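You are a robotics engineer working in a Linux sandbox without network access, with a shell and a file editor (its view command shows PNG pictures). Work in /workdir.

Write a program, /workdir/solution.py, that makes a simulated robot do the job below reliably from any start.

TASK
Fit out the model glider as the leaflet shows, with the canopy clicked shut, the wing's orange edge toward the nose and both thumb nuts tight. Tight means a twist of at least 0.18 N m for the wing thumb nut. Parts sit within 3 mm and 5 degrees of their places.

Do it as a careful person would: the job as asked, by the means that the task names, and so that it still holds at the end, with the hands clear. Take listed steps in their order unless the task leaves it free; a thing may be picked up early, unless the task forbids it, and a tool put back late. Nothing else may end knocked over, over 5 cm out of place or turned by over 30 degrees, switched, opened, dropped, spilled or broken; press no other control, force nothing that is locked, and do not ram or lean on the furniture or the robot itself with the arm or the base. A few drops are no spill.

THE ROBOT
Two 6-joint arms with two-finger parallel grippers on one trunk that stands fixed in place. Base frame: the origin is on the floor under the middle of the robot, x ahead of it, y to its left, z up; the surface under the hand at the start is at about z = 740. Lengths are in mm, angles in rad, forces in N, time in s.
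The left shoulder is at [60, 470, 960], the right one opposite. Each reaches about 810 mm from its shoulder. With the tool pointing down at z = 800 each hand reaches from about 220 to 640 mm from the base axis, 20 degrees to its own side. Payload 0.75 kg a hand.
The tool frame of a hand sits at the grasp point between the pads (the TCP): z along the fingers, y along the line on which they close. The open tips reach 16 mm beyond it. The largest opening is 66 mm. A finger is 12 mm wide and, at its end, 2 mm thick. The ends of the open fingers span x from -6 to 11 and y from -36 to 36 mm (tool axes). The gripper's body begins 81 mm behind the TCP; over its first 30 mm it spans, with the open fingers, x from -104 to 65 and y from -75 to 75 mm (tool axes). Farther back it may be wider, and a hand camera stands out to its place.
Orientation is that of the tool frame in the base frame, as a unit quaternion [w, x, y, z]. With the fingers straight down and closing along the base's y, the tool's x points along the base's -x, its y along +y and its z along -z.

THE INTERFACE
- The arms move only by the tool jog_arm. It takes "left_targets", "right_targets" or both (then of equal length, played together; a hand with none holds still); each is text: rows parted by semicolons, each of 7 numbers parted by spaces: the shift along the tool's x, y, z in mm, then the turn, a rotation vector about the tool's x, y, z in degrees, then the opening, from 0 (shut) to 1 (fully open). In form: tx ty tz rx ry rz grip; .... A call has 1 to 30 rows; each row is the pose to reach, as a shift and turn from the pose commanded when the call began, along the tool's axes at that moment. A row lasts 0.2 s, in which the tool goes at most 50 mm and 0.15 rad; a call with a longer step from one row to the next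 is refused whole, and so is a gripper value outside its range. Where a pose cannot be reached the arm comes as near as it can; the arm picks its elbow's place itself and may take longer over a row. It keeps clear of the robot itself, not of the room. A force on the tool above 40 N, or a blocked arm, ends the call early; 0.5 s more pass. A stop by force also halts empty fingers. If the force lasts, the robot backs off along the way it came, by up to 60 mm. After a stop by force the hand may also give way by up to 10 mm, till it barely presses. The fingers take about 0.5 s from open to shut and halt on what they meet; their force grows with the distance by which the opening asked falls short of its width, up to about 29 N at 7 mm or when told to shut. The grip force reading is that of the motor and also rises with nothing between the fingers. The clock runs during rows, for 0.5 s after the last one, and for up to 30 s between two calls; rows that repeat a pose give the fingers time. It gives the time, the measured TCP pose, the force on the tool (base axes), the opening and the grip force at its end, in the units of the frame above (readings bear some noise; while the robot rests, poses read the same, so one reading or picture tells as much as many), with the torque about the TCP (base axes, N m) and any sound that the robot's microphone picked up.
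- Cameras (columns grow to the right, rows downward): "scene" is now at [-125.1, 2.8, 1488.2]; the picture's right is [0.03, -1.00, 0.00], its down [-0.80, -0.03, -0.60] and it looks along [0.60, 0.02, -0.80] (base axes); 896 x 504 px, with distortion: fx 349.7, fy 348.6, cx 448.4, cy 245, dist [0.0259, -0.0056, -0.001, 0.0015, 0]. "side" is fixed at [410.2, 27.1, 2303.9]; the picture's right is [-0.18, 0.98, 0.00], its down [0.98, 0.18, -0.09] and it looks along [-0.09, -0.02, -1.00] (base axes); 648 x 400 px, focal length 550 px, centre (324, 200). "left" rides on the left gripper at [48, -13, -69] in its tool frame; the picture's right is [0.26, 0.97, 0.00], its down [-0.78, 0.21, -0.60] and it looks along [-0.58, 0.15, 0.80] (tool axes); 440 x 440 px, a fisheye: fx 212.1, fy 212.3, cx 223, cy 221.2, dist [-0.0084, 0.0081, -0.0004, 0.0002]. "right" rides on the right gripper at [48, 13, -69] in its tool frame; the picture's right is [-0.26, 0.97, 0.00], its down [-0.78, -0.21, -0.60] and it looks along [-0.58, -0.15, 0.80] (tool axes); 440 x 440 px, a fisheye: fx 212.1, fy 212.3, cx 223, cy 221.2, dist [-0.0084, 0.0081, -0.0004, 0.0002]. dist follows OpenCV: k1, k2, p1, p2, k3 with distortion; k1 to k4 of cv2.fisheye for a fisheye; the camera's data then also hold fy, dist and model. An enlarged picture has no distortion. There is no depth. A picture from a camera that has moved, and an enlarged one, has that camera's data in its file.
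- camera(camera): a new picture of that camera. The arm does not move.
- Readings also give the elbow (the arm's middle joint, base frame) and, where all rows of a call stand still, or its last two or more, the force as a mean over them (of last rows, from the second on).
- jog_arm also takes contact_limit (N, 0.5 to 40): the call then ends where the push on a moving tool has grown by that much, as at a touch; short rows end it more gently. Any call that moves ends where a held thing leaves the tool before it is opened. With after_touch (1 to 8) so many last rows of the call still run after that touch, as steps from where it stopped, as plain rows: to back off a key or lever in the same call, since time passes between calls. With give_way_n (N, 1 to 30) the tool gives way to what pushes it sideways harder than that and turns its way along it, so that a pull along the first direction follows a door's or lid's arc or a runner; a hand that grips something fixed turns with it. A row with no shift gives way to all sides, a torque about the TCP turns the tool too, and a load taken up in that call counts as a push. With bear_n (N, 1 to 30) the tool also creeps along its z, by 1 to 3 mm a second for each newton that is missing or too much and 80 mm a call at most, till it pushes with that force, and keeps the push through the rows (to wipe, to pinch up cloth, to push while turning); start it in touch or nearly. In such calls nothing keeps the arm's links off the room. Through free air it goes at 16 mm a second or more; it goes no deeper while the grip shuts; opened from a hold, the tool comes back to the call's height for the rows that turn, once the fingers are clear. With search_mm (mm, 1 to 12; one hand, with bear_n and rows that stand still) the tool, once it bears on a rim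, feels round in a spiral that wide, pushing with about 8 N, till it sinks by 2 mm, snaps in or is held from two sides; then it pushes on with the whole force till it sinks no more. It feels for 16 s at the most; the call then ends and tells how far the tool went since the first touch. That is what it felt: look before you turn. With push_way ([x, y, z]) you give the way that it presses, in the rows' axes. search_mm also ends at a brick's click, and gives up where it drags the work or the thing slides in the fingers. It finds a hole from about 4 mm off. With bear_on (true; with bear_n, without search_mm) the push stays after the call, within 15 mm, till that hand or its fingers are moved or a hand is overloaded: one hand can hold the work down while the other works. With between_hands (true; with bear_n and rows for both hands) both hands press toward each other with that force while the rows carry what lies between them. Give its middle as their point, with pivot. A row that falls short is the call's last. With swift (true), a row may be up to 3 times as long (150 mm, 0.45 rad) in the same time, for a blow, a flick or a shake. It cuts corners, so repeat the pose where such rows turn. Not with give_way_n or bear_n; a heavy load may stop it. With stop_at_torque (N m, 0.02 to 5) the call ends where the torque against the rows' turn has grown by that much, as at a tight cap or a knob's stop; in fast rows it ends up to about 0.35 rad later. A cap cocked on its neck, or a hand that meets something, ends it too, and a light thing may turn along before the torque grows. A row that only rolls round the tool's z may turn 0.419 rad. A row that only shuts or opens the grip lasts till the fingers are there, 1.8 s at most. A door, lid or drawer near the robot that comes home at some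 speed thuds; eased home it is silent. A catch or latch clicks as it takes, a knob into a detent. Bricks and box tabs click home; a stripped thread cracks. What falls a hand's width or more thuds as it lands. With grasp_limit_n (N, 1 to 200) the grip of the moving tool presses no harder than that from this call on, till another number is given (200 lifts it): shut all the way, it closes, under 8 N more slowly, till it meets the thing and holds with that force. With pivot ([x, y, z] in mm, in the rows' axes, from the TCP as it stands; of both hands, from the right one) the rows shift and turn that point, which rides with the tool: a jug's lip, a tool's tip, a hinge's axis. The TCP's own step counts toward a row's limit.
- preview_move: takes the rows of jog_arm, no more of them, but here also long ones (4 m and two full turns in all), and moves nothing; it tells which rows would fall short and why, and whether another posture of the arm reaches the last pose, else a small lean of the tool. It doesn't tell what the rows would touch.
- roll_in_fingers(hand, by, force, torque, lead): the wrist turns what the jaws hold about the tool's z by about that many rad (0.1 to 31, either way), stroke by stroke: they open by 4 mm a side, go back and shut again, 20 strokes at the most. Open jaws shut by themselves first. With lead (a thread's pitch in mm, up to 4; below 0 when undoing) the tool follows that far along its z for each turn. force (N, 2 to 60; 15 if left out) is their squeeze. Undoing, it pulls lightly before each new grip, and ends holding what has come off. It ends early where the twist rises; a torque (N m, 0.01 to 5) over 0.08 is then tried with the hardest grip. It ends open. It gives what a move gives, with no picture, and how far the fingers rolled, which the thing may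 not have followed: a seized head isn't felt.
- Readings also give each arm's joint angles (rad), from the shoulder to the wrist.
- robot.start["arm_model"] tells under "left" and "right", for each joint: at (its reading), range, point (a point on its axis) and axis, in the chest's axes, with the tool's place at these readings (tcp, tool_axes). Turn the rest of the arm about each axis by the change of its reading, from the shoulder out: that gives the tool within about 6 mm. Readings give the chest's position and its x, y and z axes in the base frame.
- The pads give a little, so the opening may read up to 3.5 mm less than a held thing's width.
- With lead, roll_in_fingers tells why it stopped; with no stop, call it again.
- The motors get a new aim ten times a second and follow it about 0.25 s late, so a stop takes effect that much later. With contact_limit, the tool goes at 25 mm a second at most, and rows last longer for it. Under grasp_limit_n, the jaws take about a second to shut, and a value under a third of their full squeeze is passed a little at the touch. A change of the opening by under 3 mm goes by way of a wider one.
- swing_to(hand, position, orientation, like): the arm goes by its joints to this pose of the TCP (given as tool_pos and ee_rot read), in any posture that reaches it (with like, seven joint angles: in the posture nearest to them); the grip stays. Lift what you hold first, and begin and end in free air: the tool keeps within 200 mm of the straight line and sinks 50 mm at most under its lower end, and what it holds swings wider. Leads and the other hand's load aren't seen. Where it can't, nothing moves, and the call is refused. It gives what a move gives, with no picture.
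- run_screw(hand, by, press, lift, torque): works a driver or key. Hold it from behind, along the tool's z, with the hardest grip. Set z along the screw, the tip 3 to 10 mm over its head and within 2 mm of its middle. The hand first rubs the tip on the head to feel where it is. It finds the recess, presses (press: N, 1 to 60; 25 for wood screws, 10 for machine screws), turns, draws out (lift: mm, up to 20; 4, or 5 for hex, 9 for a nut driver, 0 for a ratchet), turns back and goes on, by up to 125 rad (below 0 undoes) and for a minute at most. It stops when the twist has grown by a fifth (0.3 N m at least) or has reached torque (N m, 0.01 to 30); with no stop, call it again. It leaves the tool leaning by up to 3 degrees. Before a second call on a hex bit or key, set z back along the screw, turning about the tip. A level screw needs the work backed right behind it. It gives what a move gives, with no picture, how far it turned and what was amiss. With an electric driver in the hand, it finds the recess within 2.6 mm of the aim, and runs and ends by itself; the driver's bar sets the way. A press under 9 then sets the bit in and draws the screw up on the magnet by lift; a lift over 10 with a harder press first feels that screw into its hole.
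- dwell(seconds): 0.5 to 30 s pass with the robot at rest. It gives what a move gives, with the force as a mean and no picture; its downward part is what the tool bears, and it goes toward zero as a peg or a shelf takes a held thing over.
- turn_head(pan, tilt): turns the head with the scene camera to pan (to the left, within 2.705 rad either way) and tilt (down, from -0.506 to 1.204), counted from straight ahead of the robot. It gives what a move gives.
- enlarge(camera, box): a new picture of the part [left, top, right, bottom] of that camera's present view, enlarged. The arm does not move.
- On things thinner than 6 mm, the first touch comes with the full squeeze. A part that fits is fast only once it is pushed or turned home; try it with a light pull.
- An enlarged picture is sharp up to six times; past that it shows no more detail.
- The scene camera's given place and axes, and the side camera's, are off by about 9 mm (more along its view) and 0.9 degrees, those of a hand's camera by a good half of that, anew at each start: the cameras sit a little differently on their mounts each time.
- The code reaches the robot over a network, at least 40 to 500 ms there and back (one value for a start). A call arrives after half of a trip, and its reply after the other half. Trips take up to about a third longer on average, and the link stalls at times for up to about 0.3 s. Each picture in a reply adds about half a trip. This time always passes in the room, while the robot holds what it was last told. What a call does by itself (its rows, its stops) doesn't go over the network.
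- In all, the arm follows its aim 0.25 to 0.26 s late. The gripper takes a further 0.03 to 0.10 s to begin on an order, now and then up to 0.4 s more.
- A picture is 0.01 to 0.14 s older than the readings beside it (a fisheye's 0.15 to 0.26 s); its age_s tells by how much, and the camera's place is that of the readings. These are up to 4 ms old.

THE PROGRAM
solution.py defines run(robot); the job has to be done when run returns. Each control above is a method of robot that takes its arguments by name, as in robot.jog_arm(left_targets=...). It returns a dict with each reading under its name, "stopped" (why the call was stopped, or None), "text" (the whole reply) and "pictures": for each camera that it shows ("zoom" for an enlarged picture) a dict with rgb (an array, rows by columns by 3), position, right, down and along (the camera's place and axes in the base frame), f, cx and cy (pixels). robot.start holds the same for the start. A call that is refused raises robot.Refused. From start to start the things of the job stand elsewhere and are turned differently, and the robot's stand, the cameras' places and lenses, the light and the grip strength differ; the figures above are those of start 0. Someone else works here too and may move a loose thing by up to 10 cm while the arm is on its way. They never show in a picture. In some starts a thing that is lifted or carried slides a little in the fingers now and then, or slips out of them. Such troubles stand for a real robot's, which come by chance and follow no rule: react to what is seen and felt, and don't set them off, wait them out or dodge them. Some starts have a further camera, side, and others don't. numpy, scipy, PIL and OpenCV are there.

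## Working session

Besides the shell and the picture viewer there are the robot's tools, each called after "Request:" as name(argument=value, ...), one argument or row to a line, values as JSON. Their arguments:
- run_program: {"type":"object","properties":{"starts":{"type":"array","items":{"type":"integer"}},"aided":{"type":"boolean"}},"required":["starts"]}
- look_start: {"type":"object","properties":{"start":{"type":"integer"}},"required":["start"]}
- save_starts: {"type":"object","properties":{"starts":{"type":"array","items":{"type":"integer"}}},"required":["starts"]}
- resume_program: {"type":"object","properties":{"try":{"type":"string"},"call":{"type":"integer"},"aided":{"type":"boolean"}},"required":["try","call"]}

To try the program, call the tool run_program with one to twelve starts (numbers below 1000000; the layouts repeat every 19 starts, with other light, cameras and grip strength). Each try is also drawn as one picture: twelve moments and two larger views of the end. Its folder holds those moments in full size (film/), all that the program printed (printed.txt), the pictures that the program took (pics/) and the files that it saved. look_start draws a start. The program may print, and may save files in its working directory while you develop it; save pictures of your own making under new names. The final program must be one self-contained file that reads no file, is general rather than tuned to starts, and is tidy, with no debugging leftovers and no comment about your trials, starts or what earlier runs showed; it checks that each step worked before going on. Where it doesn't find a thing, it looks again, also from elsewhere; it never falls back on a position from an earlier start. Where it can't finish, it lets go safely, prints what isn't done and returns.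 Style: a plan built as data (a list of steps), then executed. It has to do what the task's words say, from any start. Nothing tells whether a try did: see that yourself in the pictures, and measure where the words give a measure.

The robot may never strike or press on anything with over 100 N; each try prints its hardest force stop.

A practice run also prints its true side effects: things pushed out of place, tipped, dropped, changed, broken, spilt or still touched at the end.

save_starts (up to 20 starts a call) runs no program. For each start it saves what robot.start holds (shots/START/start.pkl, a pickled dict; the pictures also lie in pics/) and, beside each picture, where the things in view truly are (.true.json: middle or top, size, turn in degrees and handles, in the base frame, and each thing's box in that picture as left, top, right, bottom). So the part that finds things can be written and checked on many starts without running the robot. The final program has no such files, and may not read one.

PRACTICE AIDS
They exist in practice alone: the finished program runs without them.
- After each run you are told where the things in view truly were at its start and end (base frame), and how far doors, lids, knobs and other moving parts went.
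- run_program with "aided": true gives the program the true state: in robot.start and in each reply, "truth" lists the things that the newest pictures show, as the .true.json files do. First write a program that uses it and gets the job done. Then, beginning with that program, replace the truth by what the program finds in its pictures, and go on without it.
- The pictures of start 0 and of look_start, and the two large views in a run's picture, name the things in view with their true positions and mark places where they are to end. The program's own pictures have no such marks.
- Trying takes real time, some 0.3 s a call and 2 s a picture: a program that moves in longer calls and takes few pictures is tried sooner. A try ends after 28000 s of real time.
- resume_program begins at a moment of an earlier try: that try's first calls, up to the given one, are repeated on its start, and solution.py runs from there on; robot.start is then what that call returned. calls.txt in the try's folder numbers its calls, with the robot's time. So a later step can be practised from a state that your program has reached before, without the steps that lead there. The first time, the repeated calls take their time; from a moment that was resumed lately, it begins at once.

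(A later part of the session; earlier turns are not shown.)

```bash
cd /workdir; cat src/f_world.py src/e_parts.py
```

```text
# ---------------------------------------------------------------- keeping track of the work

WELL_SEEN = 0.42
# Fits of a held part: how far it starts out slid, its doubt, the reaches in the wide and in all views, and a handicap.
HOLD_TRIES = [(0, ((1.0, 0.6, 1.0), (1.2, 2, 0.8)), (), (16, 7, 3), 0),
              (0, ((4, 1, 4), (3, 10, 3)), (), (45, 20, 8, 3), 0.05),
              *[(slid, ((6, 1, 6), (3, 15, 3)), (35, 16), (25, 10, 4), 0.05) for slid in (0, -15, 15)]]


class World:
    """Where the board, the fuselage, the parts and the hands are believed to be."""
    FUSELAGE_FLOOR = spread((0.6, 0.6, 0.03), (0.03, 0.03, 0.25))

    def __init__(self, robot):
        self.robot = robot
        self.sounds = []
        self.hands = {side: Hand(robot, side, self.sounds) for side in ("left", "right")}
        self.table, self.board = Body(TABLE, np.eye(4)), Body(BOARD, np.eye(4))
        self.fuselage = Body(FUSELAGE, shift(10, 0, 0))
        self.fuselage_doubt = np.linalg.inv(spread((8, 8, 0.03), (0.03, 0.03, 3)))
        self.parts = [Part(name) for name in KINDS for _ in range(2 if name in ("nut", "sensor") else 1)]
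        self.base = self.seen = self.glider_home = None
        self.viewpoints = defaultdict(list)

    def other(self, hand):
        return self.hands["left" if hand.side == "right" else "right"]

    def held(self):
        return [hand.holding for hand in self.hands.values() if hand.holding]

    def glider(self):
        return [self.fuselage] + [part for part in self.parts if part.seat]

    def seat_pose(self, seat, out=0.0):
        return self.fuselage.T @ seat.T @ shift(0, 0, out)

    def standing(self, *but):
        """All bodies at rest whose places are known."""
        away = self.held() + list(but)
        return [self.board, self.fuselage] + [p for p in self.parts if p.T is not None and p not in away]

    def relief(self, *but):
        return Relief(self.standing(*but), self.base)

    def disturb(self, shift_mm=1.5, turn_deg=1.0):
        """Notes that the glider has been touched and may have slid."""
        self.fuselage_doubt = self.fuselage_doubt + np.linalg.inv(spread((shift_mm, shift_mm, 1e-3), (1e-3, 1e-3, turn_deg)))

    def scenery(self, view, *more):
        """The bodies in a view; the fingers in it only hide things."""
        return [self.table] + self.standing(*more) + view.masks + list(more)

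    def support(self, body, view):
        return Edges(view, body, self.scenery(view, *([body] if isinstance(body, Part) else []))).support()

    @staticmethod
    def guess_board(view, gaps):
        """The pose in the base frame at which the board best accounts for the colour of wood, with gaps of some size filled."""
        cell, guesses = 5, []
        colour = view.rgb.astype(np.float32) + 12
        yellow = np.clip((colour[..., 1] - colour[..., 2]) / colour.sum(2), 0, 0.12)
        grid = np.mgrid[-500:501:cell, -850:851:cell].transpose(1, 2, 0)
        pattern = np.pad(np.ones(2 * BOARD_HALF // cell, np.float32), 12)
        for yaw in np.arange(-45, 46, 2.5) * DEG:
            frame = shift(450, 0, TABLE_HEIGHT + BOARD_THICKNESS) @ turn(Z, yaw)
            pixels = view.project(apply(frame, np.c_[grid.reshape(-1, 2), np.zeros(grid.size // 2)]))
            wood = cv2.morphologyEx(view.read(yellow, pixels.reshape(grid.shape)), cv2.MORPH_CLOSE, np.ones((gaps // cell + 1, 1)))
            match = cv2.matchTemplate(wood, pattern, cv2.TM_CCOEFF_NORMED)
            corner = np.unravel_index(match.argmax(), match.shape)
            guesses.append((match.max(), frame @ shift(*(grid[corner] + (np.array(pattern.shape) - 1) * cell / 2), 0)))
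        return max(guesses, key=lambda g: g[0])[1]

    def find_board(self, picture):
        """Finds the board in a picture of the scene camera and sets up the kit frame. Tells whether it did."""
        view, kit, results = View(picture), [self.board, self.fuselage], []
        for guess in [T @ shift(0, along, 0) for T in [self.guess_board(view, gaps) for gaps in (0, 60, 120)] for along in (0, -25, 25)]:
            view.T, view.masks = inverse(guess) @ view.given, [Body(PLATFORM, inverse(guess), mask=True)]
            fit([(view, kit, self.scenery(view))], [unknown([view] + view.masks, spread((25, 25, 10), (1, 1, 2)))], (10, 6, 4, 3))
            results.append((np.mean([self.support(body, view) for body in kit]), view.T))
        support, view.T = max(results, key=lambda r: r[0])
        if support < 0.42:
            return False
        # The board lies level on the table, whatever the error of the camera's mount.
        seen, eye = view.given @ inverse(view.T), view.given[:3, 3]
        place = eye + swing_onto(seen[:3, 2], Z) @ (seen[:3, 3] - eye)
        self.base = inverse(pose(turn(Z, rotvec(seen)[2]), (*place[:2], TABLE_HEIGHT + BOARD_THICKNESS)))
        for side, hand in self.hands.items():
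            hand.calibration = Calibration(side, self.base, inverse(TIP) @ hand.given_mount)
        return True

    @staticmethod
    def find_fingers(hand, views):
        """Finds where the camera truly sits on a hand, from the outline of the open fingers."""
        fingers = Body(finger_pair(hand.gap, FINGER), np.eye(4))
        bodies = [fingers, Body(finger_pair(hand.gap, *KNUCKLE), np.eye(4), mask=True), Body(BACKDROP, np.eye(4))]
        given = inverse(TIP) @ hand.given_mount
        for view in views:
            view.T = given
        fit([(view, [fingers], bodies) for view in views], [unknown(views, spread((4, 4, 8), 0.4, given))], (35, 20, 8, 3))
        hand.calibration.mount = views[0].T
        return max(Edges(view, fingers, bodies).support() for view in views) > 0.6

    def snap(self, hand):
        """Takes a picture with a hand's camera."""
        view = View(self.robot.camera(camera=hand.side)["pictures"][hand.side])
        hand.read_pose = view.given @ inverse(hand.given_mount)
        hand.joints = backward(hand.side, hand.read_pose)
        return view

    def zoom(self, hand, view, point, span):
        """An enlarged picture of the surroundings of a point in the hand's present view."""
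        half = np.clip(view.focal[0] * np.arctan(span / np.linalg.norm(point - view.T[:3, 3])), 37, 115)
        middle = np.clip(view.project(point)[0], half, view.size - half)
        box = [int(v) for v in np.r_[middle - half, middle + half]]
        close = View(self.robot.enlarge(camera=hand.side, box=box)["pictures"]["zoom"])
        close.T, close.masks = view.T @ inverse(view.given) @ close.given, view.masks
        return close

    def look(self, hand, view=None):
        """Learns from pictures where the hand, the glider and the part in the fingers are."""
        view, calibration, part = view or self.snap(hand), hand.calibration, hand.holding
        view.T = calibration.camera(hand.joints)
        view.masks = [Body(shape, hand.pose(), mask=True) for shape in (finger_pair(hand.gap, FINGER, *KNUCKLE), PALM)]
        view.masks.append(Body(PLATFORM, self.base, mask=True))
        views = [view]
        if part:
            part.T = hand.held_pose()
            views.append(self.zoom(hand, view, part.middle(), min(part.kind.radius + 15, 75)))
            self.fit_hold(hand, views)
            view.masks.append(Body(part.shape, hand.held_pose(), mask=True))
        covariance = self.track(views, calibration.doubt(hand.joints))
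        calibration.learn(hand.joints, view.T, covariance)
        if part:
            part.T = hand.held_pose()
        return view

    def glider_support(self, view):
        """How well a view bears out the glider's pose; None if it shows too little of the glider."""
        matches = np.concatenate([Edges(view, body, self.scenery(view)).matches() for body in self.glider()])
        return matches.mean() if len(matches) > 120 else None

    def move_glider(self, T):
        """Takes the fuselage to be at a new pose, with all that is fitted to it."""
        motion = T @ np.linalg.inv(self.fuselage.T)
        for body in self.glider():
            body.T = motion @ body.T

    def relocate(self, view, span, spacing):
        """Searches round the glider's place for one that suits a view clearly better. Tells whether there is one."""
        glider, before = self.glider(), self.fuselage.T
        results = [(max((self.seen or 0) + 0.07, 0.36), before)]
        for x, y in itertools.product(np.arange(-span, span + 1, spacing), repeat=2):
            self.move_glider(shift(x, y, 0) @ before)
            doubt = spread((0.6 * spacing, 0.6 * spacing, 0.03), (0.03, 0.03, 3 + spacing / 5))
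            fit([(view, glider, self.scenery(view))], [unknown(glider, doubt)], (40, 20, 8, 3), 6)
            results.append((self.glider_support(view) or 0, self.fuselage.T))
        best = max(results, key=lambda r: r[0])[1]
        self.move_glider(best)
        return best is not before

    def track(self, views, doubt):
        """As fit_views, with a search if the glider doesn't seem to be where it was."""
        cameras = views + views[0].masks
        before = [camera.T for camera in cameras]
        covariance = self.fit_views(views, doubt)
        if self.seen is not None and self.seen < WELL_SEEN and self.relocate(views[0], 16, 16):
            for camera, T in zip(cameras, before):
                camera.T = T
            self.disturb(2, 1)
            covariance = self.fit_views(views, doubt)
        return covariance

    def fit_views(self, views, doubt):
        """Fits the camera and the glider to a picture and its enlargements. Returns the covariance of the camera's pose."""
        view, glider = views[0], self.glider()
        unknowns = [unknown(views + view.masks, np.linalg.inv(doubt)), unknown(glider, np.linalg.inv(self.fuselage_doubt))]
        near = max(view.T[2, 3] - 50, 90)
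        blur = view.focal[0] * np.sqrt(np.trace(doubt[:3, :3] + self.fuselage_doubt[:3, :3]) / near ** 2 + np.trace(doubt[3:, 3:]))
        reaches = (45, 25, 12, 5, 3) if blur > 12 else (22, 8, 3) if blur > 5 else (12, 5, 3)
        sights = [(each, [self.board] + glider, self.scenery(each)) for each in views]
        seen = fit(sights[:1], unknowns, reaches)
        if len(views) > 1:
            seen = fit(sights, unknowns, (9, 4))
        covariance = np.linalg.inv(seen + block_diag(*[u.information for u in unknowns]))
        self.fuselage_doubt = np.diag(np.maximum(np.diag(covariance[6:, 6:]), 1 / np.diag(self.FUSELAGE_FLOOR)))
        self.seen = self.glider_support(view)
        return covariance[:6, :6]

    def fit_hold(self, hand, views):
        """Measures how the held part sits between the fingers, allowing that it has slid."""
        part, T, results = hand.holding, hand.pose(), []
        sights = [(view, [part], self.scenery(view, part)) for view in views]
        for slid, doubt, first, reaches, handicap in HOLD_TRIES:
            part.T = T @ shift(slid, 0, 0) @ hand.hold
            unknowns = [unknown([Body(None, T), part], spread(*doubt, T))]
            fit(sights[:1], unknowns, first)
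            fit(sights, unknowns, reaches)
            results.append((np.mean([self.support(part, view) for view in views]) - handicap, inverse(T) @ part.T))
            if results[-1][0] > 0.76:
                break
        hand.hold_support, hand.hold = max(results, key=lambda r: r[0])

    def fit_part(self, part, view, information, reaches):
        """Fits a part that stands still to a picture. Returns how well the picture bears it out."""
        fit([(view, [part], self.scenery(view, part))], [unknown([Body(None, shift(part.middle())), part], information)], reaches)
        return self.support(part, view)
# ---------------------------------------------------------------- parts and the ways to hold them

def spins(count):
    return np.array([turn(Z, 2 * np.pi * k / count) for k in range(count)])


def half_turns(centre):
    return np.array([np.eye(4)] + [shift(centre) @ turn(axis, np.pi) @ shift(-np.array(centre)) for axis in (X, Y, Z)])


Grasp = namedtuple("Grasp", "hand width cost")


def fan(point, across, width, cost=0.0, tips=(0, 0, 0)):
    """Grasps that close along one line of a part, with the fingers coming from every side.

    The fingertips are off the point by tips, in the hand's axes.
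    """
    first = np.cross(across, Z if abs(across[2]) < 0.5 else X)
    ways = [rotation(across * angle) @ first for angle in np.arange(0, 360, 7.5) * DEG]
    return [Grasp(pose(np.c_[np.cross(y, z), y, z], point) @ shift(tips), width, cost) for z in ways for y in (across, -across)]


class Kind:
    """A kind of part: its looks, its symmetries, the sides it can rest on and the ways to grasp it.

    The rests are directions in the part that may point up, each with the cost of setting it down so.
    The mix-ups are moves after which the part looks nearly the same. The leans are further directions
    that may point up when it leans on something.
    """

    def __init__(self, shape, paint, symmetries, rests, grasps, mix_ups=(), leans=()):
        self.shape, self.paint, self.symmetries, self.rests = shape, paint, symmetries, rests
        self.round = len(symmetries) > 12
        self.centre = (shape.corners.min(0) + shape.corners.max(0)) / 2
        self.radius = np.linalg.norm(shape.corners - self.centre, axis=1).max()
        self.girth = min(np.ptp(shape.corners, axis=0).mean() / 2, 25)
        self.grain = min(self.radius, 45) / 14
        self.leans = [unit(np.array(up, float)) for up in leans]
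        self.mix_ups = [shift(self.centre) @ T @ shift(-self.centre) for T in mix_ups]
        self.skin = shape.along_edges(np.arange(len(shape.edge_solid)), 0.0)
        self.skin = self.skin[np.unique((self.skin / 5).round(), axis=0, return_index=True)[1]]
        kept, seen = [], set()
        for grasp in grasps:
            if key(grasp.hand) not in seen and shape.depth_inside(apply(grasp.hand, BODY_SKIN), 5) <= 0:
                kept.append(grasp)
                seen.update(key(T) for T in symmetries @ grasp.hand)
        self.grasps = kept

    def yaws(self, up, step):
        """The headings that differ for the part when it rests with a direction up."""
        return np.arange(0, 6.28 / (self.symmetries[:, :3, :3] @ up @ up > 0.99).sum(), step)

    def resting(self, up, yaw, x, y, floor):
        """The pose in which the part rests on a floor with its middle over a point."""
        T = turn(Z, yaw) @ pose(swing_onto(up, Z)) @ shift(-self.centre)
        return shift(x, y, floor - apply(T, self.shape.corners)[:, 2].min()) @ T

    def nearest(self, T, to):
        """Of the poses that look like T, the one that is turned least from another pose."""
        if self.round:
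            return pose(swing_onto(to[:3, 2], T[:3, 2]) @ to[:3, :3], T[:3, 3])
        alike = T @ self.symmetries
        return alike[np.einsum("nij,ij->n", alike[:, :3, :3], to[:3, :3]).argmax()]

    def oddness(self, T):
        """A handicap for a pose in which the part hardly ever lies."""
        return 0.06 * (self.radius > 40 and self.symmetries[:, 2, 2].min() > 0 and T[2, 2] < 0.7)

    def differ(self, A, B, shift_mm=6.0, turn_deg=20.0):
        """Whether the part looks different at two poses."""
        twist = twist_between(self.nearest(A, B) @ shift(self.centre), B @ shift(self.centre))
        return np.linalg.norm(twist[:3]) > shift_mm or np.linalg.norm(twist[3:]) > turn_deg * DEG


def key(T):
    return tuple((T[:3].ravel() + 1e-4).round(2))


def block_kind(paint, length):
    centre = (0, 0, 12)
    grasps = [g for across, width in ((X, 26), (Y, length), (Z, 24)) for g in fan(centre, across, width, tips=(0, 0, -1))]
    quarters = [turn(axis, 90 * DEG) for axis in (X, Y, Z)] + [turn(unit(X + Y + Z), angle * DEG) for angle in (120, 240)]
    mix_ups = {24: quarters[1:3], 28: quarters, 40: quarters[1:2]}[length]
    symmetries, rests = half_turns(centre), [(Z, 0), (X, 0), (Y, 0)]
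    if length == 24:
        symmetries, rests = np.vstack([symmetries, symmetries @ shift(centre) @ quarters[0] @ shift(0, 0, -12)]), rests[:2]
    return Kind(block(paint, length), paint, symmetries, rests, grasps, mix_ups, [(0, 2, 5), (2, 0, 5), (5, 2, 0), (5, 0, 2)])


ONE = np.eye(4)[None]
KINDS = {
    "ballast": block_kind("gold", 24),
    "battery": block_kind("blue", 40),
    "logger": block_kind("green", 28),
    "canopy": Kind(CANOPY, "black", spins(2), [(Z, 0), (X, 1), (-Z, 1), (Y, 3)],
                   fan((0, 0, 15), X, 40) + fan((0, 18, 15), X, 40, 0.3) + fan((0, 0, 16), Z, 32, 0.5),
                   [turn(Y, angle * DEG) for angle in (90, 180, 270)] + [shift(0, 18, 0), shift(0, -18, 0)], [(0, 1, 7), (1, 0, 3)]),
    "nose": Kind(NOSE, "orange", spins(24), [(Z, 0), (X, 3)], fan((0, 0, 13), X, 32, tips=(0, 0, 2))),
    "tailplane": Kind(TAILPLANE, "white", half_turns((0, 0, 4)), [(Z, 0)],
                      fan((0, 0, 4), Y, 46, tips=(0, 0, 1.5)) + fan((20, 0, 4), Y, 46, 0.4, tips=(0, 0, 1.5))),
    "fin": Kind(FIN, "orange", ONE, [(Z, 1), (X, 0), (-X, 0)],
                fan((0, 0, 6), X, 13) + fan((0, -8, 40), X, 6.5, 1.5) + fan((0, 0, 7), Y, 46, 1)),
    "wing": Kind(WING, "orange", ONE, [(Z, 0), (-Z, 9)],
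                 [g for x in (0, -20, 20, -40, 40) for g in fan((x, 0, 4.5), Y, 56, (x / 35) ** 2, tips=(0, 0, 1.5))]),
    "nut": Kind(NUT, "red", spins(24), [(Z, 0), (-Z, 0), (X, 1.5)], fan((0, 0, 10), X, 25.5, tips=(0, 0, 1)), [turn(X, np.pi)], [X + Z, X - Z]),
    "sensor": Kind(SENSOR, "steel", spins(6), [(Z, 1.5), (Y, 0)],
                   fan((0, 0, 14), Y, 17, tips=(0, 0, 1)) + fan((0, 0, 15), X, 19.5, 2, tips=(0, 0, 2))
                   + fan((0, 0, 18), Z, 36, 2, tips=(0, 0, 3)) + [g for across in (X, Y) for g in fan((0, 0, 26), across, 16.3, 3, tips=(0, 0, 1.5))],
                   leans=[(0, 3, 1), (0, 3, -1), (3, 0, 1), (3, 0, -1)]),
}


# Where the kit's holders keep a part. These are the first places to look at.
HOLDERS = {"wing": shift(-100, 0, 10) @ turn(Z, 90 * DEG), "tailplane": shift(40, -270, 10),
           "fin": shift(75, -370, 0), "nose": shift(90, 322, 34) @ turn(X, -90 * DEG)}


class Part(Body):
    """One part of the kit. Its pose is None as long as it hasn't been found."""

    def __init__(self, name, T=None):
        self.name, self.kind = name, KINDS[name]
        super().__init__(self.kind.shape, T)
        self.seat = None
        self.holder = HOLDERS.get(name)
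        self.expected = name in HOLDERS
        self.last_seen = np.array([0, -330 if name in ("nut", "sensor") else 330, 0.0]) if self.holder is None else self.holder[:3, 3]

    def middle(self):
        return apply(self.T, self.kind.centre)

    def in_holder(self):
        return self.holder is not None and not self.kind.differ(self.T, self.holder)

    def lose(self, near):
        self.T, self.seat, self.last_seen = None, None, near * (1, 1, 0)


# A seat is a part's pose on the fuselage. The part slides home along its own z, over the depth. It is let go
# when it has the rest to go, or else pushed on by the overrun. The spot is where fingertips can press it
# home, in the part's frame. The props are places along the fuselage where the other hand can hold it down meanwhile.
Seat = namedtuple("Seat", "name T depth rest overrun spot props", defaults=(0, 2, None, ()))


# ---------------------------------------------------------------- clearance

def surroundings(x, y):
    """The height to keep above at places round the board."""
    behind = x - BOARD_HALF[0]
    zones = [
        # The leaflet stands behind the board, between other people's things.
        ((behind > 70) & (np.abs(y - 28) < 270), np.minimum(1.5 * behind - 85, 270)),
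        (behind > np.where(y < 0, 110, 175), 75),
        # Higher benches with tall things on them flank the table.
        ((y < -545) | (y > 745), 112),
        ((y < -635) | (y < -562) & (np.abs(x + 140) < 45), 285)]
    return np.max([np.where(zone, top, -BOARD_THICKNESS) for zone, top in zones], axis=0)


class Relief:
    """The height of everything that a hand must stay above, as maps over the kit frame."""
    CELL = 2.0
    CORNER = np.array([-560, -800])
    SIZE = np.array([500, 800])
    GROWTH = (1, 2, 6)

    def __init__(self, bodies, base):
        x, y = np.meshgrid(*[c + self.CELL * (np.arange(n) + 0.5) for c, n in zip(self.CORNER, self.SIZE)], indexing="ij")
        height = surroundings(x, y).astype(np.float32)
        ahead, left = np.moveaxis(apply(inverse(base), np.stack([x, y, 0 * x], -1))[..., :2], -1, 0)
        from_shoulder = np.hypot(ahead - SHOULDER["left"][0], np.abs(left) - SHOULDER["left"][1])
        for region, top in ((ahead < 172, 835), (from_shoulder < 105, 850), (from_shoulder < 80, 1010)):
            height[region] = np.maximum(height[region], top + base[2, 3])
        for body in bodies:
            for solid in body.shape.solids:
                rows, columns = self.cells(apply(body.T, solid.corners))
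                patch = slice(rows.min(), rows.max() + 1), slice(columns.min(), columns.max() + 1)
                height[patch] = np.maximum(height[patch], solid.top(body.T, x[patch], y[patch]))
        self.maps = [cv2.dilate(height, cv2.getStructuringElement(cv2.MORPH_ELLIPSE, (2 * n + 1,) * 2)) for n in self.GROWTH]

    def cells(self, points):
        cells = np.clip(((points[..., :2] - self.CORNER) / self.CELL).astype(int), 0, self.SIZE - 1)
        return cells[..., 0], cells[..., 1]

    def above(self, poses, points, growth):
        """For each pose, how high the lowest of the points is over the relief."""
        moved = points.astype(np.float32) @ np.swapaxes(poses[:, :3, :3], 1, 2).astype(np.float32) + poses[:, None, :3, 3].astype(np.float32)
        return (moved[..., 2] - self.maps[growth][self.cells(moved)]).min(1)

    def clearance(self, poses, gap):
        """Room under a hand whose fingers move between the given openings, beyond what it needs."""
        def both(points):
            return np.vstack([(points + (0, g / 2, 0)) * (1, side, 1) for g in np.ravel(gap) for side in (-1, 1)])
        return np.minimum.reduce([self.above(poses, both(FINGER_SKIN), 0),
                                  self.above(poses, both(SHANK_SKIN), 1) - 1,
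                                  self.above(poses, BODY_SKIN, 2) - 4])
```

```bash
cd /workdir; cat src/i_finding.py
```

```text
# ---------------------------------------------------------------- finding the parts

SPOTS = np.array([(x, y, 0.0) for x in (-80, 90) for y in (-410, -260, -90, 90, 260, 410)])
LEVEL = spread((5, 5, 0.4), (0.3, 0.3, 8))
LOOSE = spread(4, 10)
SURE = 0.4
METALS = "gold", "steel"
FREE_TABLE = np.array([(-215, -528), (300, 620)])


def aim_camera(world, point, distance=160.0, hand=None, unlike=()):
    """Brings a hand's camera over a point, from elsewhere than the given places. Returns the hand."""
    poses = shift(point) @ ATTITUDES @ shift(-35, 0, -distance)
    relief, options = world.relief(), []
    for candidate in [hand] if hand else [h for h in world.hands.values() if not h.holding]:
        eyes = (poses @ candidate.calibration.mount)[:, :3, 3]
        cost = working_cost(candidate, poses, FULL_GAP, relief) + 0.3 * np.abs(candidate.calibration.joints(poses) - candidate.joints).max(1)
        for place in unlike:
            cost += 3 * np.clip(1 - np.linalg.norm(eyes - place, axis=1) / (0.7 * distance + 40), 0, None)
        options.append((cost.min() + np.linalg.norm(point - apply(world.base, SHOULDER[candidate.side])) / 150, candidate, poses[cost.argmin()]))
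    cost, hand, target = min(options, key=lambda o: o[0])
    if not np.isfinite(cost):
        raise Trouble("no hand can get a view of that place")
    make_way_for(world, hand)
    travel(world, hand, target, opening=FULL_GAP, rest=1)
    return hand


class Standouts:
    """A map of how a view differs from the level surfaces that should be in it."""
    CELL = 3.0

    def __init__(self, world, view):
        foot = view.at_height(view.centre, 0.0)[0] * 0.4 + view.T[:3, 3] * 0.6
        grid = np.mgrid[-330:331:self.CELL, -330:331:self.CELL].transpose(1, 2, 0) + foot[:2]
        points = np.c_[grid.reshape(-1, 2), np.full(grid.size // 2, 6.0)]
        self.eye, self.size = view.T[:3, 3], grid.shape[:2]
        self.rays = unit(points - self.eye)
        signal = view.read(view.signal, view.project(points).reshape(grid.shape))
        expected = [Body(part.shape, part.holder) for part in world.parts if part.expected]
        hits = cast(self.eye, self.rays, world.scenery(view) + expected)
        self.points = self.eye + self.rays * hits.depth[:, None]
        beside_fingers = cv2.dilate(np.float32(self.points[:, 2] > 110).reshape(self.size), np.ones((7, 7))).ravel() > 0
        level = view.faces(points, 6) & (hits.normal[:, 2] > 0.5) & ~beside_fingers & (apply(inverse(world.base), self.points)[:, 0] > 176)
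        self.bare, self.floor = np.zeros(self.size, np.float32), np.zeros_like(signal)
        for material, trust in (("table", 1), ("wood", 1), ("mat", 1), ("grey", 0.7), ("white", 0.4)):
            surface = cv2.erode(np.float32(level & (hits.colour == COLOURS[material]).all(1)).reshape(self.size), np.ones((3, 3)))
            weight = surface
            for _ in range(4):
                mean = cv2.GaussianBlur(signal * weight[..., None], (0, 0), 12) / (cv2.GaussianBlur(weight, (0, 0), 12)[..., None] + 1e-6)
                weight = surface / (1 + ((signal - mean) ** 2).sum(2) / 15 ** 2) ** 2
            self.bare += trust * surface
            self.floor += mean * surface[..., None]
        self.change = signal - self.floor
        places = self.points[:, :2]
        self.free = level & ((places > FREE_TABLE[0]) & (places < FREE_TABLE[1])).all(1) & (surroundings(*(places - (8, 0)).T) < 0)

    def explain(self, part):
        covered = cast(self.eye, self.rays, [part]).body.reshape(self.size) == 0
        self.bare *= 1 - cv2.dilate(np.float32(covered), np.ones((7, 7)))

    def merit(self, kind):
        """How much each point of the surfaces stands out in the way that a kind of part would."""
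        weights = np.array([0.5, 1, 1], np.float32)
        change = self.change * weights
        if kind.paint in METALS:
            # Metal may have any brightness. Unlike a shadow it has sharp edges.
            near = np.float32(self.bare > 0)[..., None]
            smooth = cv2.GaussianBlur(change * near, (0, 0), 1.5) / (cv2.GaussianBlur(near, (0, 0), 1.5)[..., None] + 1e-6)
            merit = 3 * np.linalg.norm(change - smooth, axis=2)
        else:
            along = (change * unit((CHANNELS @ COLOURS[kind.paint] - self.floor) * weights)).sum(2)
            merit = np.clip(3 * along - 2 * np.linalg.norm(change, axis=2), 0, None)
        merit = np.float32(np.minimum(merit, 70) * self.bare)
        # What runs on for longer than the part is something else.
        length = int((2 * kind.radius + 45) / self.CELL)
        merit -= np.maximum(*[cv2.morphologyEx(merit, cv2.MORPH_OPEN, np.ones(line)) for line in ((1, length), (length, 1))])
        return cv2.GaussianBlur(merit, (0, 0), 0.6 * kind.girth / self.CELL).ravel() * self.free

    def places(self, kind, count, least):
        merit, places = self.merit(kind), []
        while len(places) < count and merit.max() > least:
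            places.append(self.points[merit.argmax()])
            merit[np.linalg.norm(self.points - places[-1], axis=1) < 1.5 * kind.girth + 8] = 0
        return places


def has_paint(world, part, view):
    """Whether the picture has the part's colour where the part is believed to be."""
    eye, bodies = view.T[:3, 3], world.scenery(view, part)
    points = apply(part.T, part.kind.centre + np.concatenate([s * (part.kind.skin - part.kind.centre) for s in (0.3, 0.55, 0.8)]))
    points = points[view.faces(points)]
    hits = cast(eye, unit(points - eye), bodies)
    materials = np.array([solid.material for solid in part.shape.solids])
    own = (hits.body == len(bodies) - 1) & (materials[hits.solid % len(materials)] == part.kind.paint)
    hidden = np.array([not body.mask for body in bodies[:-1]] + [False, False])[hits.body]
    if own.sum() < 3 or hidden.mean() > 0.75:
        return False
    light, *tint = view.read(view.signal, view.project(points[own])).mean(0)
    if part.kind.paint in ("black", "white", "steel"):
        return np.hypot(*tint) < 0.3 * light + 18 and dict(black=light < 130, white=light > 110, steel=light > 35)[part.kind.paint]
    return np.hypot(*tint) > 14 and angle_between(np.array(tint), (CHANNELS @ COLOURS[part.kind.paint])[1:]) < 40 * DEG


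def floors(world, points, below, *but):
    """The height of whatever lies under each point and is lower than a limit."""
    tops = np.array([solid.top(body.T, *points.T[:2]) for body in world.standing(*but) for solid in body.shape.solids])
    return np.where(tops < below, tops, -1e3).max(0, initial=-BOARD_THICKNESS)


def hovering(world, part):
    """How far the part is believed to be above what it should rest on."""
    points, middle = apply(part.T, part.shape.corners), part.middle()
    return (points[:, 2] - floors(world, 0.8 * points + 0.2 * middle, middle[2] + 6, part)).min()


def refine(world, part, view, reach):
    """Fits a loose part to a picture, lying flat if that does about as well as leaning. Returns how likely the fit is."""
    def likelihood(information, reaches):
        return world.fit_part(part, view, information, reaches) - 0.03 * np.clip(abs(hovering(world, part)) - 1.5, 0, 6)

    scale = view.scale(part.middle())[0]
    results = [(likelihood(LOOSE, (max(reach * scale, 12), max(1.2 * scale, 6), 3)) - 0.08, part.T)]
    middle = part.middle()
    ups = np.array([S[:3, :3] @ up for S in part.kind.symmetries for up, _ in part.kind.rests]) @ part.T[:3, :3].T
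    if ups[:, 2].max() > np.cos(20 * DEG):
        part.T = shift(middle) @ pose(swing_onto(ups[ups[:, 2].argmax()], Z)) @ shift(-middle) @ part.T
        sight = middle - view.T[:3, 3]
        part.T = shift(-hovering(world, part) * sight / min(sight[2], -30)) @ part.T
        results.append((likelihood(LEVEL, (max(2 * scale, 10), 6, 3)), part.T))
    likely, part.T = max(results, key=lambda r: r[0])
    middle = part.middle()[None]
    others = world.standing(part, world.board, *(world.glider()[1:] if part.name == "canopy" else []))
    taken = any(body.shape.depth_inside(apply(inverse(body.T), middle), 4) > 0 for body in others)
    return likely * has_paint(world, part, view) * (not taken)


def sort_out(world, part, view):
    """Refines a part's pose, also trying the poses that are easily mixed up with it. Returns how likely the best is."""
    for _ in range(3):
        believed, results = part.T, []
        for number, mix_up in enumerate([np.eye(4)] + part.kind.mix_ups):
            part.T = believed @ mix_up
            likely = refine(world, part, view, 5)
            results.append((likely - 0.02 * bool(number) - part.kind.oddness(part.T), likely, part.T))
        _, likely, part.T = max(results, key=lambda r: r[0])
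        if likely > 0.75 or not part.kind.differ(part.T, believed):
            break
    return likely


def guess_poses(world, part, view, place, stances, count):
    """Unlike poses in which the part's outline best matches a place in a view, with one of some directions up."""
    kind, pixel, guesses, chosen = part.kind, view.project(place), [], []
    gradients = Gradients(view, kind.grain * view.scale(place)[0])
    around = floors(world, lathe([(0, 1), (0, 14)], place, sides=6), place[2] + 15, part)
    for floor in np.unique(around.round())[-2:]:
        for up in stances:
            for yaw in kind.yaws(up, (15 if kind.radius < 40 else 7.5) * DEG):
                height = apply(kind.resting(up, yaw, 0, 0, floor), kind.centre)[2]
                part.T = kind.resting(up, yaw, *view.at_height(pixel, height)[0, :2], floor)
                score, offset = gradients.slide(Edges(view, part, [world.table, world.board, *view.masks, part], 60))
                guesses.append((score, kind.resting(up, yaw, *view.at_height(pixel + offset, height)[0, :2], floor)))
    for _, guess in sorted(guesses, key=lambda g: -g[0]):
        if len(chosen) < count and all(kind.differ(guess, T) for T in chosen):
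            chosen.append(guess)
    return chosen


def recognise(world, part, view, place):
    """Tries a part in all the ways it can lie or lean at a place in a view. Returns how likely the best is."""
    results = []
    for stances in ([up for up, _ in part.kind.rests], part.kind.leans):
        for part.T in guess_poses(world, part, view, place, stances, 4):
            results.append((refine(world, part, view, 3 * part.kind.grain), part.T))
        likely, part.T = max(results, key=lambda r: r[0])
        if not 0.12 < likely < 0.68:
            break
    return sort_out(world, part, view) if likely > SURE - 0.15 else likely


def try_holder(world, part, view):
    """Fits a part where its holder keeps it. Returns how likely it is there."""
    part.T = part.holder
    return world.fit_part(part, view, LEVEL, (np.clip(6 * view.scale(part.middle())[0], 10, 20), 6, 3)) * has_paint(world, part, view)


def check_holders(world, view):
    """Looks for missing parts in those of the kit's holders that a view shows."""
    for part in world.parts:
        if part.T is None and part.holder is not None and view.faces(apply(part.holder, part.kind.centre), 30)[0]:
            part.expected = False
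            if try_holder(world, part, view) < SURE:
                part.T = None


def closeup(world, hand, view, place, span):
    """An enlarged picture of all that lies within a span round a place; the view itself if that is too wide for one."""
    return view if view.scale(place)[0] * span > 120 else world.zoom(hand, view, place, span)


def search_view(world, hand, view, wanted, keen=False):
    """Looks for lost parts in the hand's present view; if keen, at faint hints too."""
    check_holders(world, view)
    wanted = [part for part in wanted if part.T is None and not part.expected]
    standouts, closeups, tried = Standouts(world, view) if wanted else None, [], set()

    def view_of(place, kind):
        for close in closeups:
            if close.faces(lathe([(10, kind.radius + 8)], place, sides=8)).all():
                return close
        close = closeup(world, hand, view, place, kind.radius + 30)
        closeups.extend([close] * (close is not view))
        return close

    for part in sorted(wanted, key=lambda p: (p.kind.paint in METALS, -p.kind.radius)):
        for place in standouts.places(part.kind, 3, 10 if keen else 17 if part.kind.paint in METALS else 22):
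            if (part.name, *place) not in tried:
                tried.add((part.name, *place))
                if recognise(world, part, view_of(place, part.kind), place) > SURE:
                    standouts.explain(part)
                    break
                part.T = None


def find_kit(world):
    """Finds the board, then each camera's place on its hand and each hand's place over the board."""
    robot = world.robot
    picture = robot.start["pictures"]["scene"]
    glances = [(0, 0.95), (0.25, 1.1), (-0.25, 0.8), (0, 1.2)]
    while not world.find_board(picture):
        if not glances:
            raise Trouble("the kit's board isn't in sight")
        pan, tilt = glances.pop(0)
        robot.turn_head(pan=pan, tilt=tilt)
        picture = robot.camera(camera="scene")["pictures"]["scene"]
    for hand, side in zip(world.hands.values(), (1, -1)):
        shots = []
        for spot in ((0, side * 130, 0), (-40, side * 330, 0)):
            aim_camera(world, np.array(spot, float), 190, hand)
            shots.append((world.snap(hand), hand.joints))
        if not world.find_fingers(hand, [view for view, _ in shots]):
            raise Trouble(f"the {hand.side} hand's camera doesn't show its fingers")
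        for view, joints in shots:
            hand.calibration.moved(np.abs(joints - hand.joints))
            hand.joints = joints
            check_holders(world, world.look(hand, view))
    left, right = (hand.calibration.base() for hand in world.hands.values())
    world.base = nudge(left, twist_between(left, right) / 2)
    world.glider_home = world.fuselage.T


def find_glider(world):
    """Looks at the glider from above, and searches its surroundings if it has been moved."""
    view = world.look(aim_camera(world, apply(world.fuselage.T, (0, 0, 50))))
    if (world.seen or 0) < 0.36:
        if not world.relocate(view, 105, 35):
            raise Trouble("can't find the glider")
        world.disturb(3, 2)


def look_round(world, wanted, keen):
    """Looks over the table till the wanted parts are found, at each spot from elsewhere than the last times."""
    unvisited, here = list(range(len(SPOTS))), None
    while unvisited:
        lost = [part for part in wanted if part.T is None]
        if not lost:
            return
        here = lost[0].last_seen if here is None else here
        unvisited.sort(key=lambda k: min(np.linalg.norm(SPOTS[k] - p.last_seen) for p in lost) + 0.5 * np.linalg.norm(SPOTS[k] - here))
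        number = unvisited.pop(0)
        here = SPOTS[number]
        hand = aim_camera(world, here, unlike=world.viewpoints[number][-2:])
        view = world.look(hand)
        world.viewpoints[number].append(view.T[:3, 3])
        search_view(world, hand, view, [part for part in world.parts if part.T is None], keen)


def survey(world):
    """A first look at where everything lies. Parts that it misses are searched for when they are due."""
    look_round(world, world.parts, keen=False)


def find_parts(world, wanted):
    """Makes sure that the wanted parts' places are known, going round a second time from elsewhere."""
    for keen in (False, True):
        look_round(world, wanted, keen)
    if any(part.T is None for part in wanted):
        raise Trouble("can't find the " + " or the ".join(part.name for part in wanted if part.T is None))


def confirm(world, hand, part):
    """Measures a loose part from close by, and looks around for it if it isn't there any more."""
    view, middle = world.look(hand), part.middle()
    close = closeup(world, hand, view, middle, part.kind.radius + 18)
    results = [] if part.in_holder() else [(sort_out(world, part, close), part.T)]
    if part.holder is not None and np.linalg.norm(apply(part.holder, part.kind.centre) - middle) < 60:
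        results.append((try_holder(world, part, close) + 0.04, part.T))
    if max(likely for likely, _ in results) < 0.62:
        results.append((recognise(world, part, close, middle) - 0.04, part.T))
    likely, part.T = max(results, key=lambda r: r[0])
    if likely < SURE:
        part.lose(middle)
        search_view(world, hand, view, [part])
    return likely >= SURE
```

```bash
cd /workdir; cat src/d_arm.py
```

```text
# ---------------------------------------------------------------- arms

UPPER_ARM = np.array([59.55, 0, 300])
FOREARM = 300.0
WRIST_TO_TCP = 199.7
SHOULDER = {"left": np.array([60, 470, 960.0]), "right": np.array([60, -470, 960.0])}
JOINT_SIGNS = {"left": np.array([-1, 1, 1, -1, 1, -1]), "right": np.ones(6)}
# The elbow is kept bent and the wrist away from its singular posture, inside the joints' true ranges.
JOINT_LOW = np.array([-1.3, -1.0, 0.5, -1.9, 0.35, -2.95])
JOINT_HIGH = np.array([1.7, 1.15, 2.55, 1.9, 2.12, 2.95])
# How far a joint sags, how far it trails a slow command because of friction, and how its moves scatter.
SAG = np.array([0, 20, 10, 0, 0, 0]) / 1000
TRAIL = np.array([5.5, 12, 6.5, 2, 1.5, 4]) / 1000
SCATTER = np.array([1.4, 2, 2.8, 1.8, 2.2, 2.5]) / 1000
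# Joints that keep still best when their command is in the middle of the friction's dead band.
CENTRED = np.array([True, False, True, False, False, False])
JOINT_SETS = np.array(list(itertools.product((0, 1), repeat=6)))
FULL_GAP = 66.0
# The most that friction adds to the reading of a twist about the fingers, in N m.
ROLL_FRICTION = 0.2


def spin(axis, angles):
    """Rotations about the y (1) or z (2) axis by an array of angles."""
    R = np.zeros(np.shape(angles) + (3, 3))
    i, j = (axis + 1) % 3, (axis + 2) % 3
    R[..., axis, axis] = 1
    R[..., i, i] = R[..., j, j] = np.cos(angles)
    R[..., j, i] = np.sin(angles)
    R[..., i, j] = -R[..., j, i]
    return R


def forward(side, joints):
    """TCP poses and elbow places in the base frame, for one set of joint angles or for many."""
    q = np.moveaxis(joints * JOINT_SIGNS[side], -1, 0)
    upper = spin(2, q[0]) @ spin(1, q[1])
    fore = upper @ spin(1, q[2])
    elbow = SHOULDER[side] + upper @ UPPER_ARM
    T = np.zeros(q.shape[1:] + (4, 4))
    T[..., :3, :3] = fore @ spin(2, q[3]) @ spin(1, q[4]) @ spin(2, q[5])
    T[..., :3, 3] = elbow + FOREARM * fore[..., 2] + WRIST_TO_TCP * T[..., :3, 2]
    T[..., 3, 3] = 1
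    return T, elbow


def backward(side, T):
    """Joint angles for TCP poses in the base frame. For poses out of reach the arm points at them."""
    x, y, z = np.moveaxis(T[..., :3, 3] - WRIST_TO_TCP * T[..., :3, 2] - SHOULDER[side], -1, 0)
    length, lead = np.linalg.norm(UPPER_ARM), np.arctan2(UPPER_ARM[0], UPPER_ARM[2])
    bend = np.arccos(np.clip((x * x + y * y + z * z - length ** 2 - FOREARM ** 2) / (2 * length * FOREARM), -1, 0.98))
    waist = np.arctan2(y, x)
    lift = np.arctan2(np.hypot(x, y), z) - np.arctan2(FOREARM * np.sin(bend), length + FOREARM * np.cos(bend))
    M = np.swapaxes(spin(2, waist) @ spin(1, lift + bend), -1, -2) @ T[..., :3, :3]
    wrist = np.arctan2(M[..., 1, 2], M[..., 0, 2]), np.arccos(np.clip(M[..., 2, 2], -1, 1)), np.arctan2(M[..., 2, 1], -M[..., 2, 0])
    return np.stack([waist, lift - lead, bend + lead, *wrist], -1) * JOINT_SIGNS[side]


def joint_room(joints):
    """How far, in rad, joint angles stay from the nearest limit."""
    return np.minimum(joints - JOINT_LOW, JOINT_HIGH - joints).min(-1)


def screw(twist):
    return pose(rotation(twist[3:]), twist[:3])


class Calibration:
    """A Kalman filter over what stands between an arm's readings and its true pose in the kit frame.

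    The state holds the base's error, the joints' offsets, their play at the present posture and the
    error of the camera's mount.
    """
    BASE, OFFSETS, PLAY, MOUNT = (slice(k, k + 6) for k in range(0, 24, 6))
    PLAY_SPREAD = np.array([1.2, 1.5, 2, 3, 3, 3]) / 1000

    def __init__(self, side, base, mount):
        self.side, self.first_base, self.mount = side, base, mount
        self.state = np.zeros(24)
        self.covariance = np.diag(np.r_[16, 16, 5, np.array([0.4, 0.4, 1.2, 1, 1.2, 1.2, 2.5, 2.5, 2.5]) * DEG,
                                        self.PLAY_SPREAD, 0.3, 0.3, 0.4, np.full(3, 0.35 * DEG)] ** 2)

    def base(self):
        return screw(self.state[self.BASE]) @ self.first_base

    def offsets(self):
        return self.state[self.OFFSETS] + self.state[self.PLAY]

    def hand(self, joints):
        return self.base() @ forward(self.side, joints + self.offsets())[0] @ TIP

    def joints(self, T):
        return backward(self.side, inverse(self.base()) @ T @ inverse(TIP)) - self.offsets()

    def camera_in_hand(self):
        return screw(self.state[self.MOUNT]) @ self.mount

    def camera(self, joints):
        return self.hand(joints) @ self.camera_in_hand()

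    def slopes(self, joints):
        here, state, columns = self.camera(joints), self.state, []
        for step in np.eye(24) * 1e-5:
            self.state = state + step
            columns.append(twist_between(here, self.camera(joints)) / 1e-5)
        self.state = state
        return np.array(columns).T

    def doubt(self, joints):
        """The covariance of the camera's pose."""
        J = self.slopes(joints)
        return J @ self.covariance @ J.T

    def moved(self, distance):
        """The play of the joints is drawn anew as they move by so many rad."""
        kept = np.ones(24)
        kept[self.PLAY] = np.exp(-0.03 - distance / 0.3)
        self.state = self.state * kept
        self.covariance = self.covariance * np.outer(kept, kept)
        self.covariance[self.PLAY, self.PLAY] += np.diag(self.PLAY_SPREAD ** 2 * (1 - kept[self.PLAY] ** 2))

    def learn(self, joints, camera, covariance):
        """Takes in where the camera was seen to be, as a fit that began from this filter's belief."""
        change = twist_between(self.camera(joints), camera)
        self.covariance = self.covariance * max(1, (4 + change @ np.linalg.solve(self.doubt(joints), change)) / 10)
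        for _ in range(2):
            J = self.slopes(joints)
            gain = self.covariance @ J.T @ np.linalg.inv(J @ self.covariance @ J.T)
            self.state = self.state + gain @ twist_between(self.camera(joints), camera)
        self.covariance = self.covariance - gain @ (J @ self.covariance @ J.T - covariance) @ gain.T


class Trouble(Exception):
    """Something went otherwise than planned."""


class Hand:
    """One arm with its gripper. Joint angles are as read; poses are true ones in the kit frame.

    The arm takes only moves relative to its last command, so the hand keeps a belief about that
    command, its aim, and corrects it whenever the readings show how far the joints trail.
    """

    def __init__(self, robot, side, sounds):
        self.robot, self.side, self.sounds = robot, side, sounds
        self.calibration = None
        self.holding = self.hold = None
        self.hold_support = self.held_gap = 0.0
        self.idle_twists = [ROLL_FRICTION] * 2
        self.take_readings(robot.start)
        self.given_mount = inverse(self.read_pose) @ View(robot.start["pictures"][side]).given
        self.set_lead(np.zeros(6))
        self.opening = FULL_GAP

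    def take_readings(self, reply):
        def reading(name):
            return np.array(reply[f"{self.side}_{name}"], float)
        self.read_pose = pose(Rotation.from_quat(np.roll(reading("ee_rot"), -1)).as_matrix(), reading("tool_pos"))
        self.joints = np.delete(reading("joint angles"), 2)
        self.joints[:3] = backward(self.side, pose(forward(self.side, self.joints)[0], self.read_pose[:3, 3]))[:3]
        self.gap = float(reading("finger_gap"))
        self.force = reading("mean force" if f"{self.side}_mean force" in reply else "wrist_force")
        self.torque = reading("wrist_torque")

    def pose(self):
        return self.calibration.hand(self.joints)

    def held_pose(self):
        return self.pose() @ self.hold

    def as_read(self, way):
        """A direction of the kit frame in the base axes of the readings."""
        return self.read_pose[:3, :3] @ self.pose()[:3, :3].T @ way

    def resistance(self, way):
        """The force that the hand meets along a direction."""
        return float(-self.force @ self.as_read(way))

    def twist(self, axis):
        """The torque about an axis that the hand meets when it turns clockwise."""
        return float(self.torque @ self.as_read(axis))

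    def lead(self):
        return backward(self.side, self.aim) + SAG - self.joints

    def set_lead(self, lead):
        self.aim = forward(self.side, self.joints - SAG + lead)[0]

    def note_trailing(self, planned, moved):
        """Corrects the aim after a move in free air, where the joints that moved trail as planned."""
        lead, followed = self.lead(), moved * np.sign(planned) > 0.0015
        expected = np.where(followed, planned, np.clip(lead, -TRAIL, TRAIL))
        trust = np.minimum(np.where(followed, 0.3, 0.6) + np.abs(moved).max() / 0.15, 1)
        self.set_lead(lead + trust * (expected - lead))

    def jog(self, aims, **options):
        """Makes one call with a row for each commanded TCP pose. Returns why it was stopped, if it was."""
        rows = [np.r_[D[:3, 3], rotvec(D) / DEG, self.opening / FULL_GAP] for D in inverse(self.aim) @ aims]
        text = "; ".join(" ".join(f"{value:.3f}" for value in row) for row in rows)
        reply = self.robot.jog_arm(**{f"{self.side}_targets": text}, **options)
        before, self.aim = self.joints, self.aim @ screw(np.r_[rows[-1][:3], rows[-1][3:6] * DEG])
        self.take_readings(reply)
        self.calibration.moved(np.abs(self.joints - before))
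        self.sounds += re.findall(r"\w+", str(reply.get("heard", "")))
        if reply["stopped"] or "bear_n" in options:
            self.set_lead(np.zeros(6))
        return reply["stopped"]

    def command(self, aims, opening=None, rest=0, **options):
        """Plays commanded TCP poses as rows. The grip changes with the first of them."""
        self.opening = self.opening if opening is None else float(np.clip(opening, 0, FULL_GAP))
        aims = list(aims) + [aims[-1]] * rest
        for first in range(0, len(aims), 30):
            stopped = self.jog(aims[first:first + 30], **options)
            if stopped:
                return stopped
        return None

    def rows_through(self, commands, step):
        """Evenly spaced poses along a path of joint angles, none too far from the one before."""
        marks = np.linspace(0, len(commands) - 1, 20 * (len(commands) - 1) + 1)
        fine = np.stack([np.interp(marks, np.arange(len(commands)), q) for q in np.transpose(commands)], 1)
        T = forward(self.side, fine)[0]
        turns = np.linalg.norm(np.diff(T[:, :3, :3], axis=0), axis=(1, 2)) / np.sqrt(2)
        shifts = np.linalg.norm(np.diff(T[:, :3, 3], axis=0), axis=1)
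        effort = np.r_[0, np.cumsum(np.maximum(shifts / step, turns / min(step / 50, 0.135)))]
        rows = np.linspace(0, effort[-1], int(effort[-1]) + 2)[1:]
        return list(forward(self.side, np.stack([np.interp(rows, effort, q) for q in fine.T], 1))[0])

    def follow(self, *legs, step=45.0, free=True, **options):
        """Goes along paths of joint angles, leading each joint by what it sags and trails."""
        rows, before, commands = [], self.joints, [backward(self.side, self.aim)]
        lead = np.clip(self.lead(), -TRAIL, TRAIL)
        for leg in legs:
            commands = commands[-1:]
            for after in leg:
                lead = np.where(np.abs(after - before) > 0.002, np.sign(after - before) * TRAIL * (1 if step < 10 else 0.8), lead)
                commands += [before + 0.1 * (after - before) - SAG + lead, after - SAG + lead]
                before = after
            rows += self.rows_through(commands, step)
        start = self.joints
        stopped = self.command(rows, **options)
        if free and not stopped:
            moved = np.abs(self.joints - start)
            self.note_trailing(lead, np.sign(lead) * moved * (moved > 0.004))
        return stopped

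    def trace(self, path, step, **options):
        """Moves the command just as a path of joint angles moves, so that joints with little to do stay still."""
        return self.command(self.rows_through(backward(self.side, self.aim) + path - path[0], step), **options)

    def line(self, start, end):
        """Joint angles along a straight line."""
        twist = twist_between(start, end)
        count = int(max(np.linalg.norm(twist[:3]) / 20, np.linalg.norm(twist[3:]) / 0.1)) + 1
        return self.calibration.joints(np.array([nudge(start, twist * (k + 1) / count) for k in range(count)]))

    def go(self, *targets, **options):
        legs = [self.line(a, b) for a, b in zip((self.pose(),) + targets, targets)]
        if joint_room(np.vstack(legs)).min() < -0.25:
            raise Trouble(f"the {self.side} hand can't reach that far")
        return self.follow(*legs, **options)

    def miss(self, target, way):
        """The twist to a target, weighted by what matters on a move along the way, and the weights."""
        along = np.outer(way, way)
        weights = block_diag(np.eye(3) - 0.6 * along, (0.4 * np.eye(3) + 0.3 * along) / DEG)
        return weights @ twist_between(self.pose(), target), weights

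    def creep(self, target, way=Z, free=True):
        """A small exact move. Joints whose scatter would do more harm than good stay still. Tells whether any moved."""
        miss, weights = self.miss(target, way)
        here, lead = self.pose(), self.lead()
        J = weights @ np.array([twist_between(here, T) for T in self.calibration.hand(self.joints + 1e-5 * np.eye(6))]).T / 1e-5
        changes = np.linalg.pinv(J * JOINT_SETS[:, None]) @ miss * JOINT_SETS
        doubts = (0.7 * SCATTER + 0.06 * np.abs(np.sign(changes) * TRAIL - lead) + 0.04 * np.abs(changes)) * JOINT_SETS
        change = changes[(((changes @ J.T - miss) ** 2).sum(1) + ((doubts * np.linalg.norm(J, axis=0)) ** 2).sum(1)).argmin()]
        if not change.any():
            return False
        start, lead = self.joints, np.where(change, np.sign(change) * TRAIL, lead * ~CENTRED)
        commands = [backward(self.side, self.aim), start + 0.2 * change - SAG + lead, start + change - SAG + lead]
        if not self.command(self.rows_through(commands, 3 if free else 2), rest=1 if free else 2) and free:
            self.note_trailing(lead, (self.joints - start) * (change != 0))
        return True

    def settle(self, target, way=Z, within=0.8, tries=3):
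        """Creeps on till the readings put the hand at the target."""
        for _ in range(tries):
            if np.linalg.norm(self.miss(target, way)[0]) < within or not self.creep(target, way):
                break

    def push(self, way, distance, **options):
        """Moves the command on along a direction, whatever the hand meets."""
        steps = np.linspace(0, distance, int(abs(distance) / 2) + 2)[1:]
        return self.command([shift(self.as_read(way) * s) @ self.aim for s in steps], rest=2, **options)

    def wring(self, point, axis, angle):
        """Turns the command on clockwise about an axis through a point, whatever the hand meets."""
        centre = apply(self.aim @ TIP @ inverse(self.pose()), point)
        return self.command([shift(centre) @ turn(self.as_read(axis), -angle) @ shift(-centre) @ self.aim], rest=2)

    def seek(self, way, width):
        """Presses along a direction and feels round for an opening."""
        own_way = self.pose()[:3, :3].T @ way
        if not self.command([self.aim], rest=2, bear_n=5, search_mm=width, push_way=own_way.round(4).tolist()):
            # A search that runs out leaves the command far from the hand. Any stop brings it back.
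            self.push(way, 12, contact_limit=0.5)

    def relax(self):
        """Takes the load off a hand that leans on something, without moving it."""
        self.command(self.rows_through([backward(self.side, self.aim), self.joints - SAG], 4), rest=1)

    def grip(self, opening, **options):
        return self.command([self.aim], opening=opening, **options)
```

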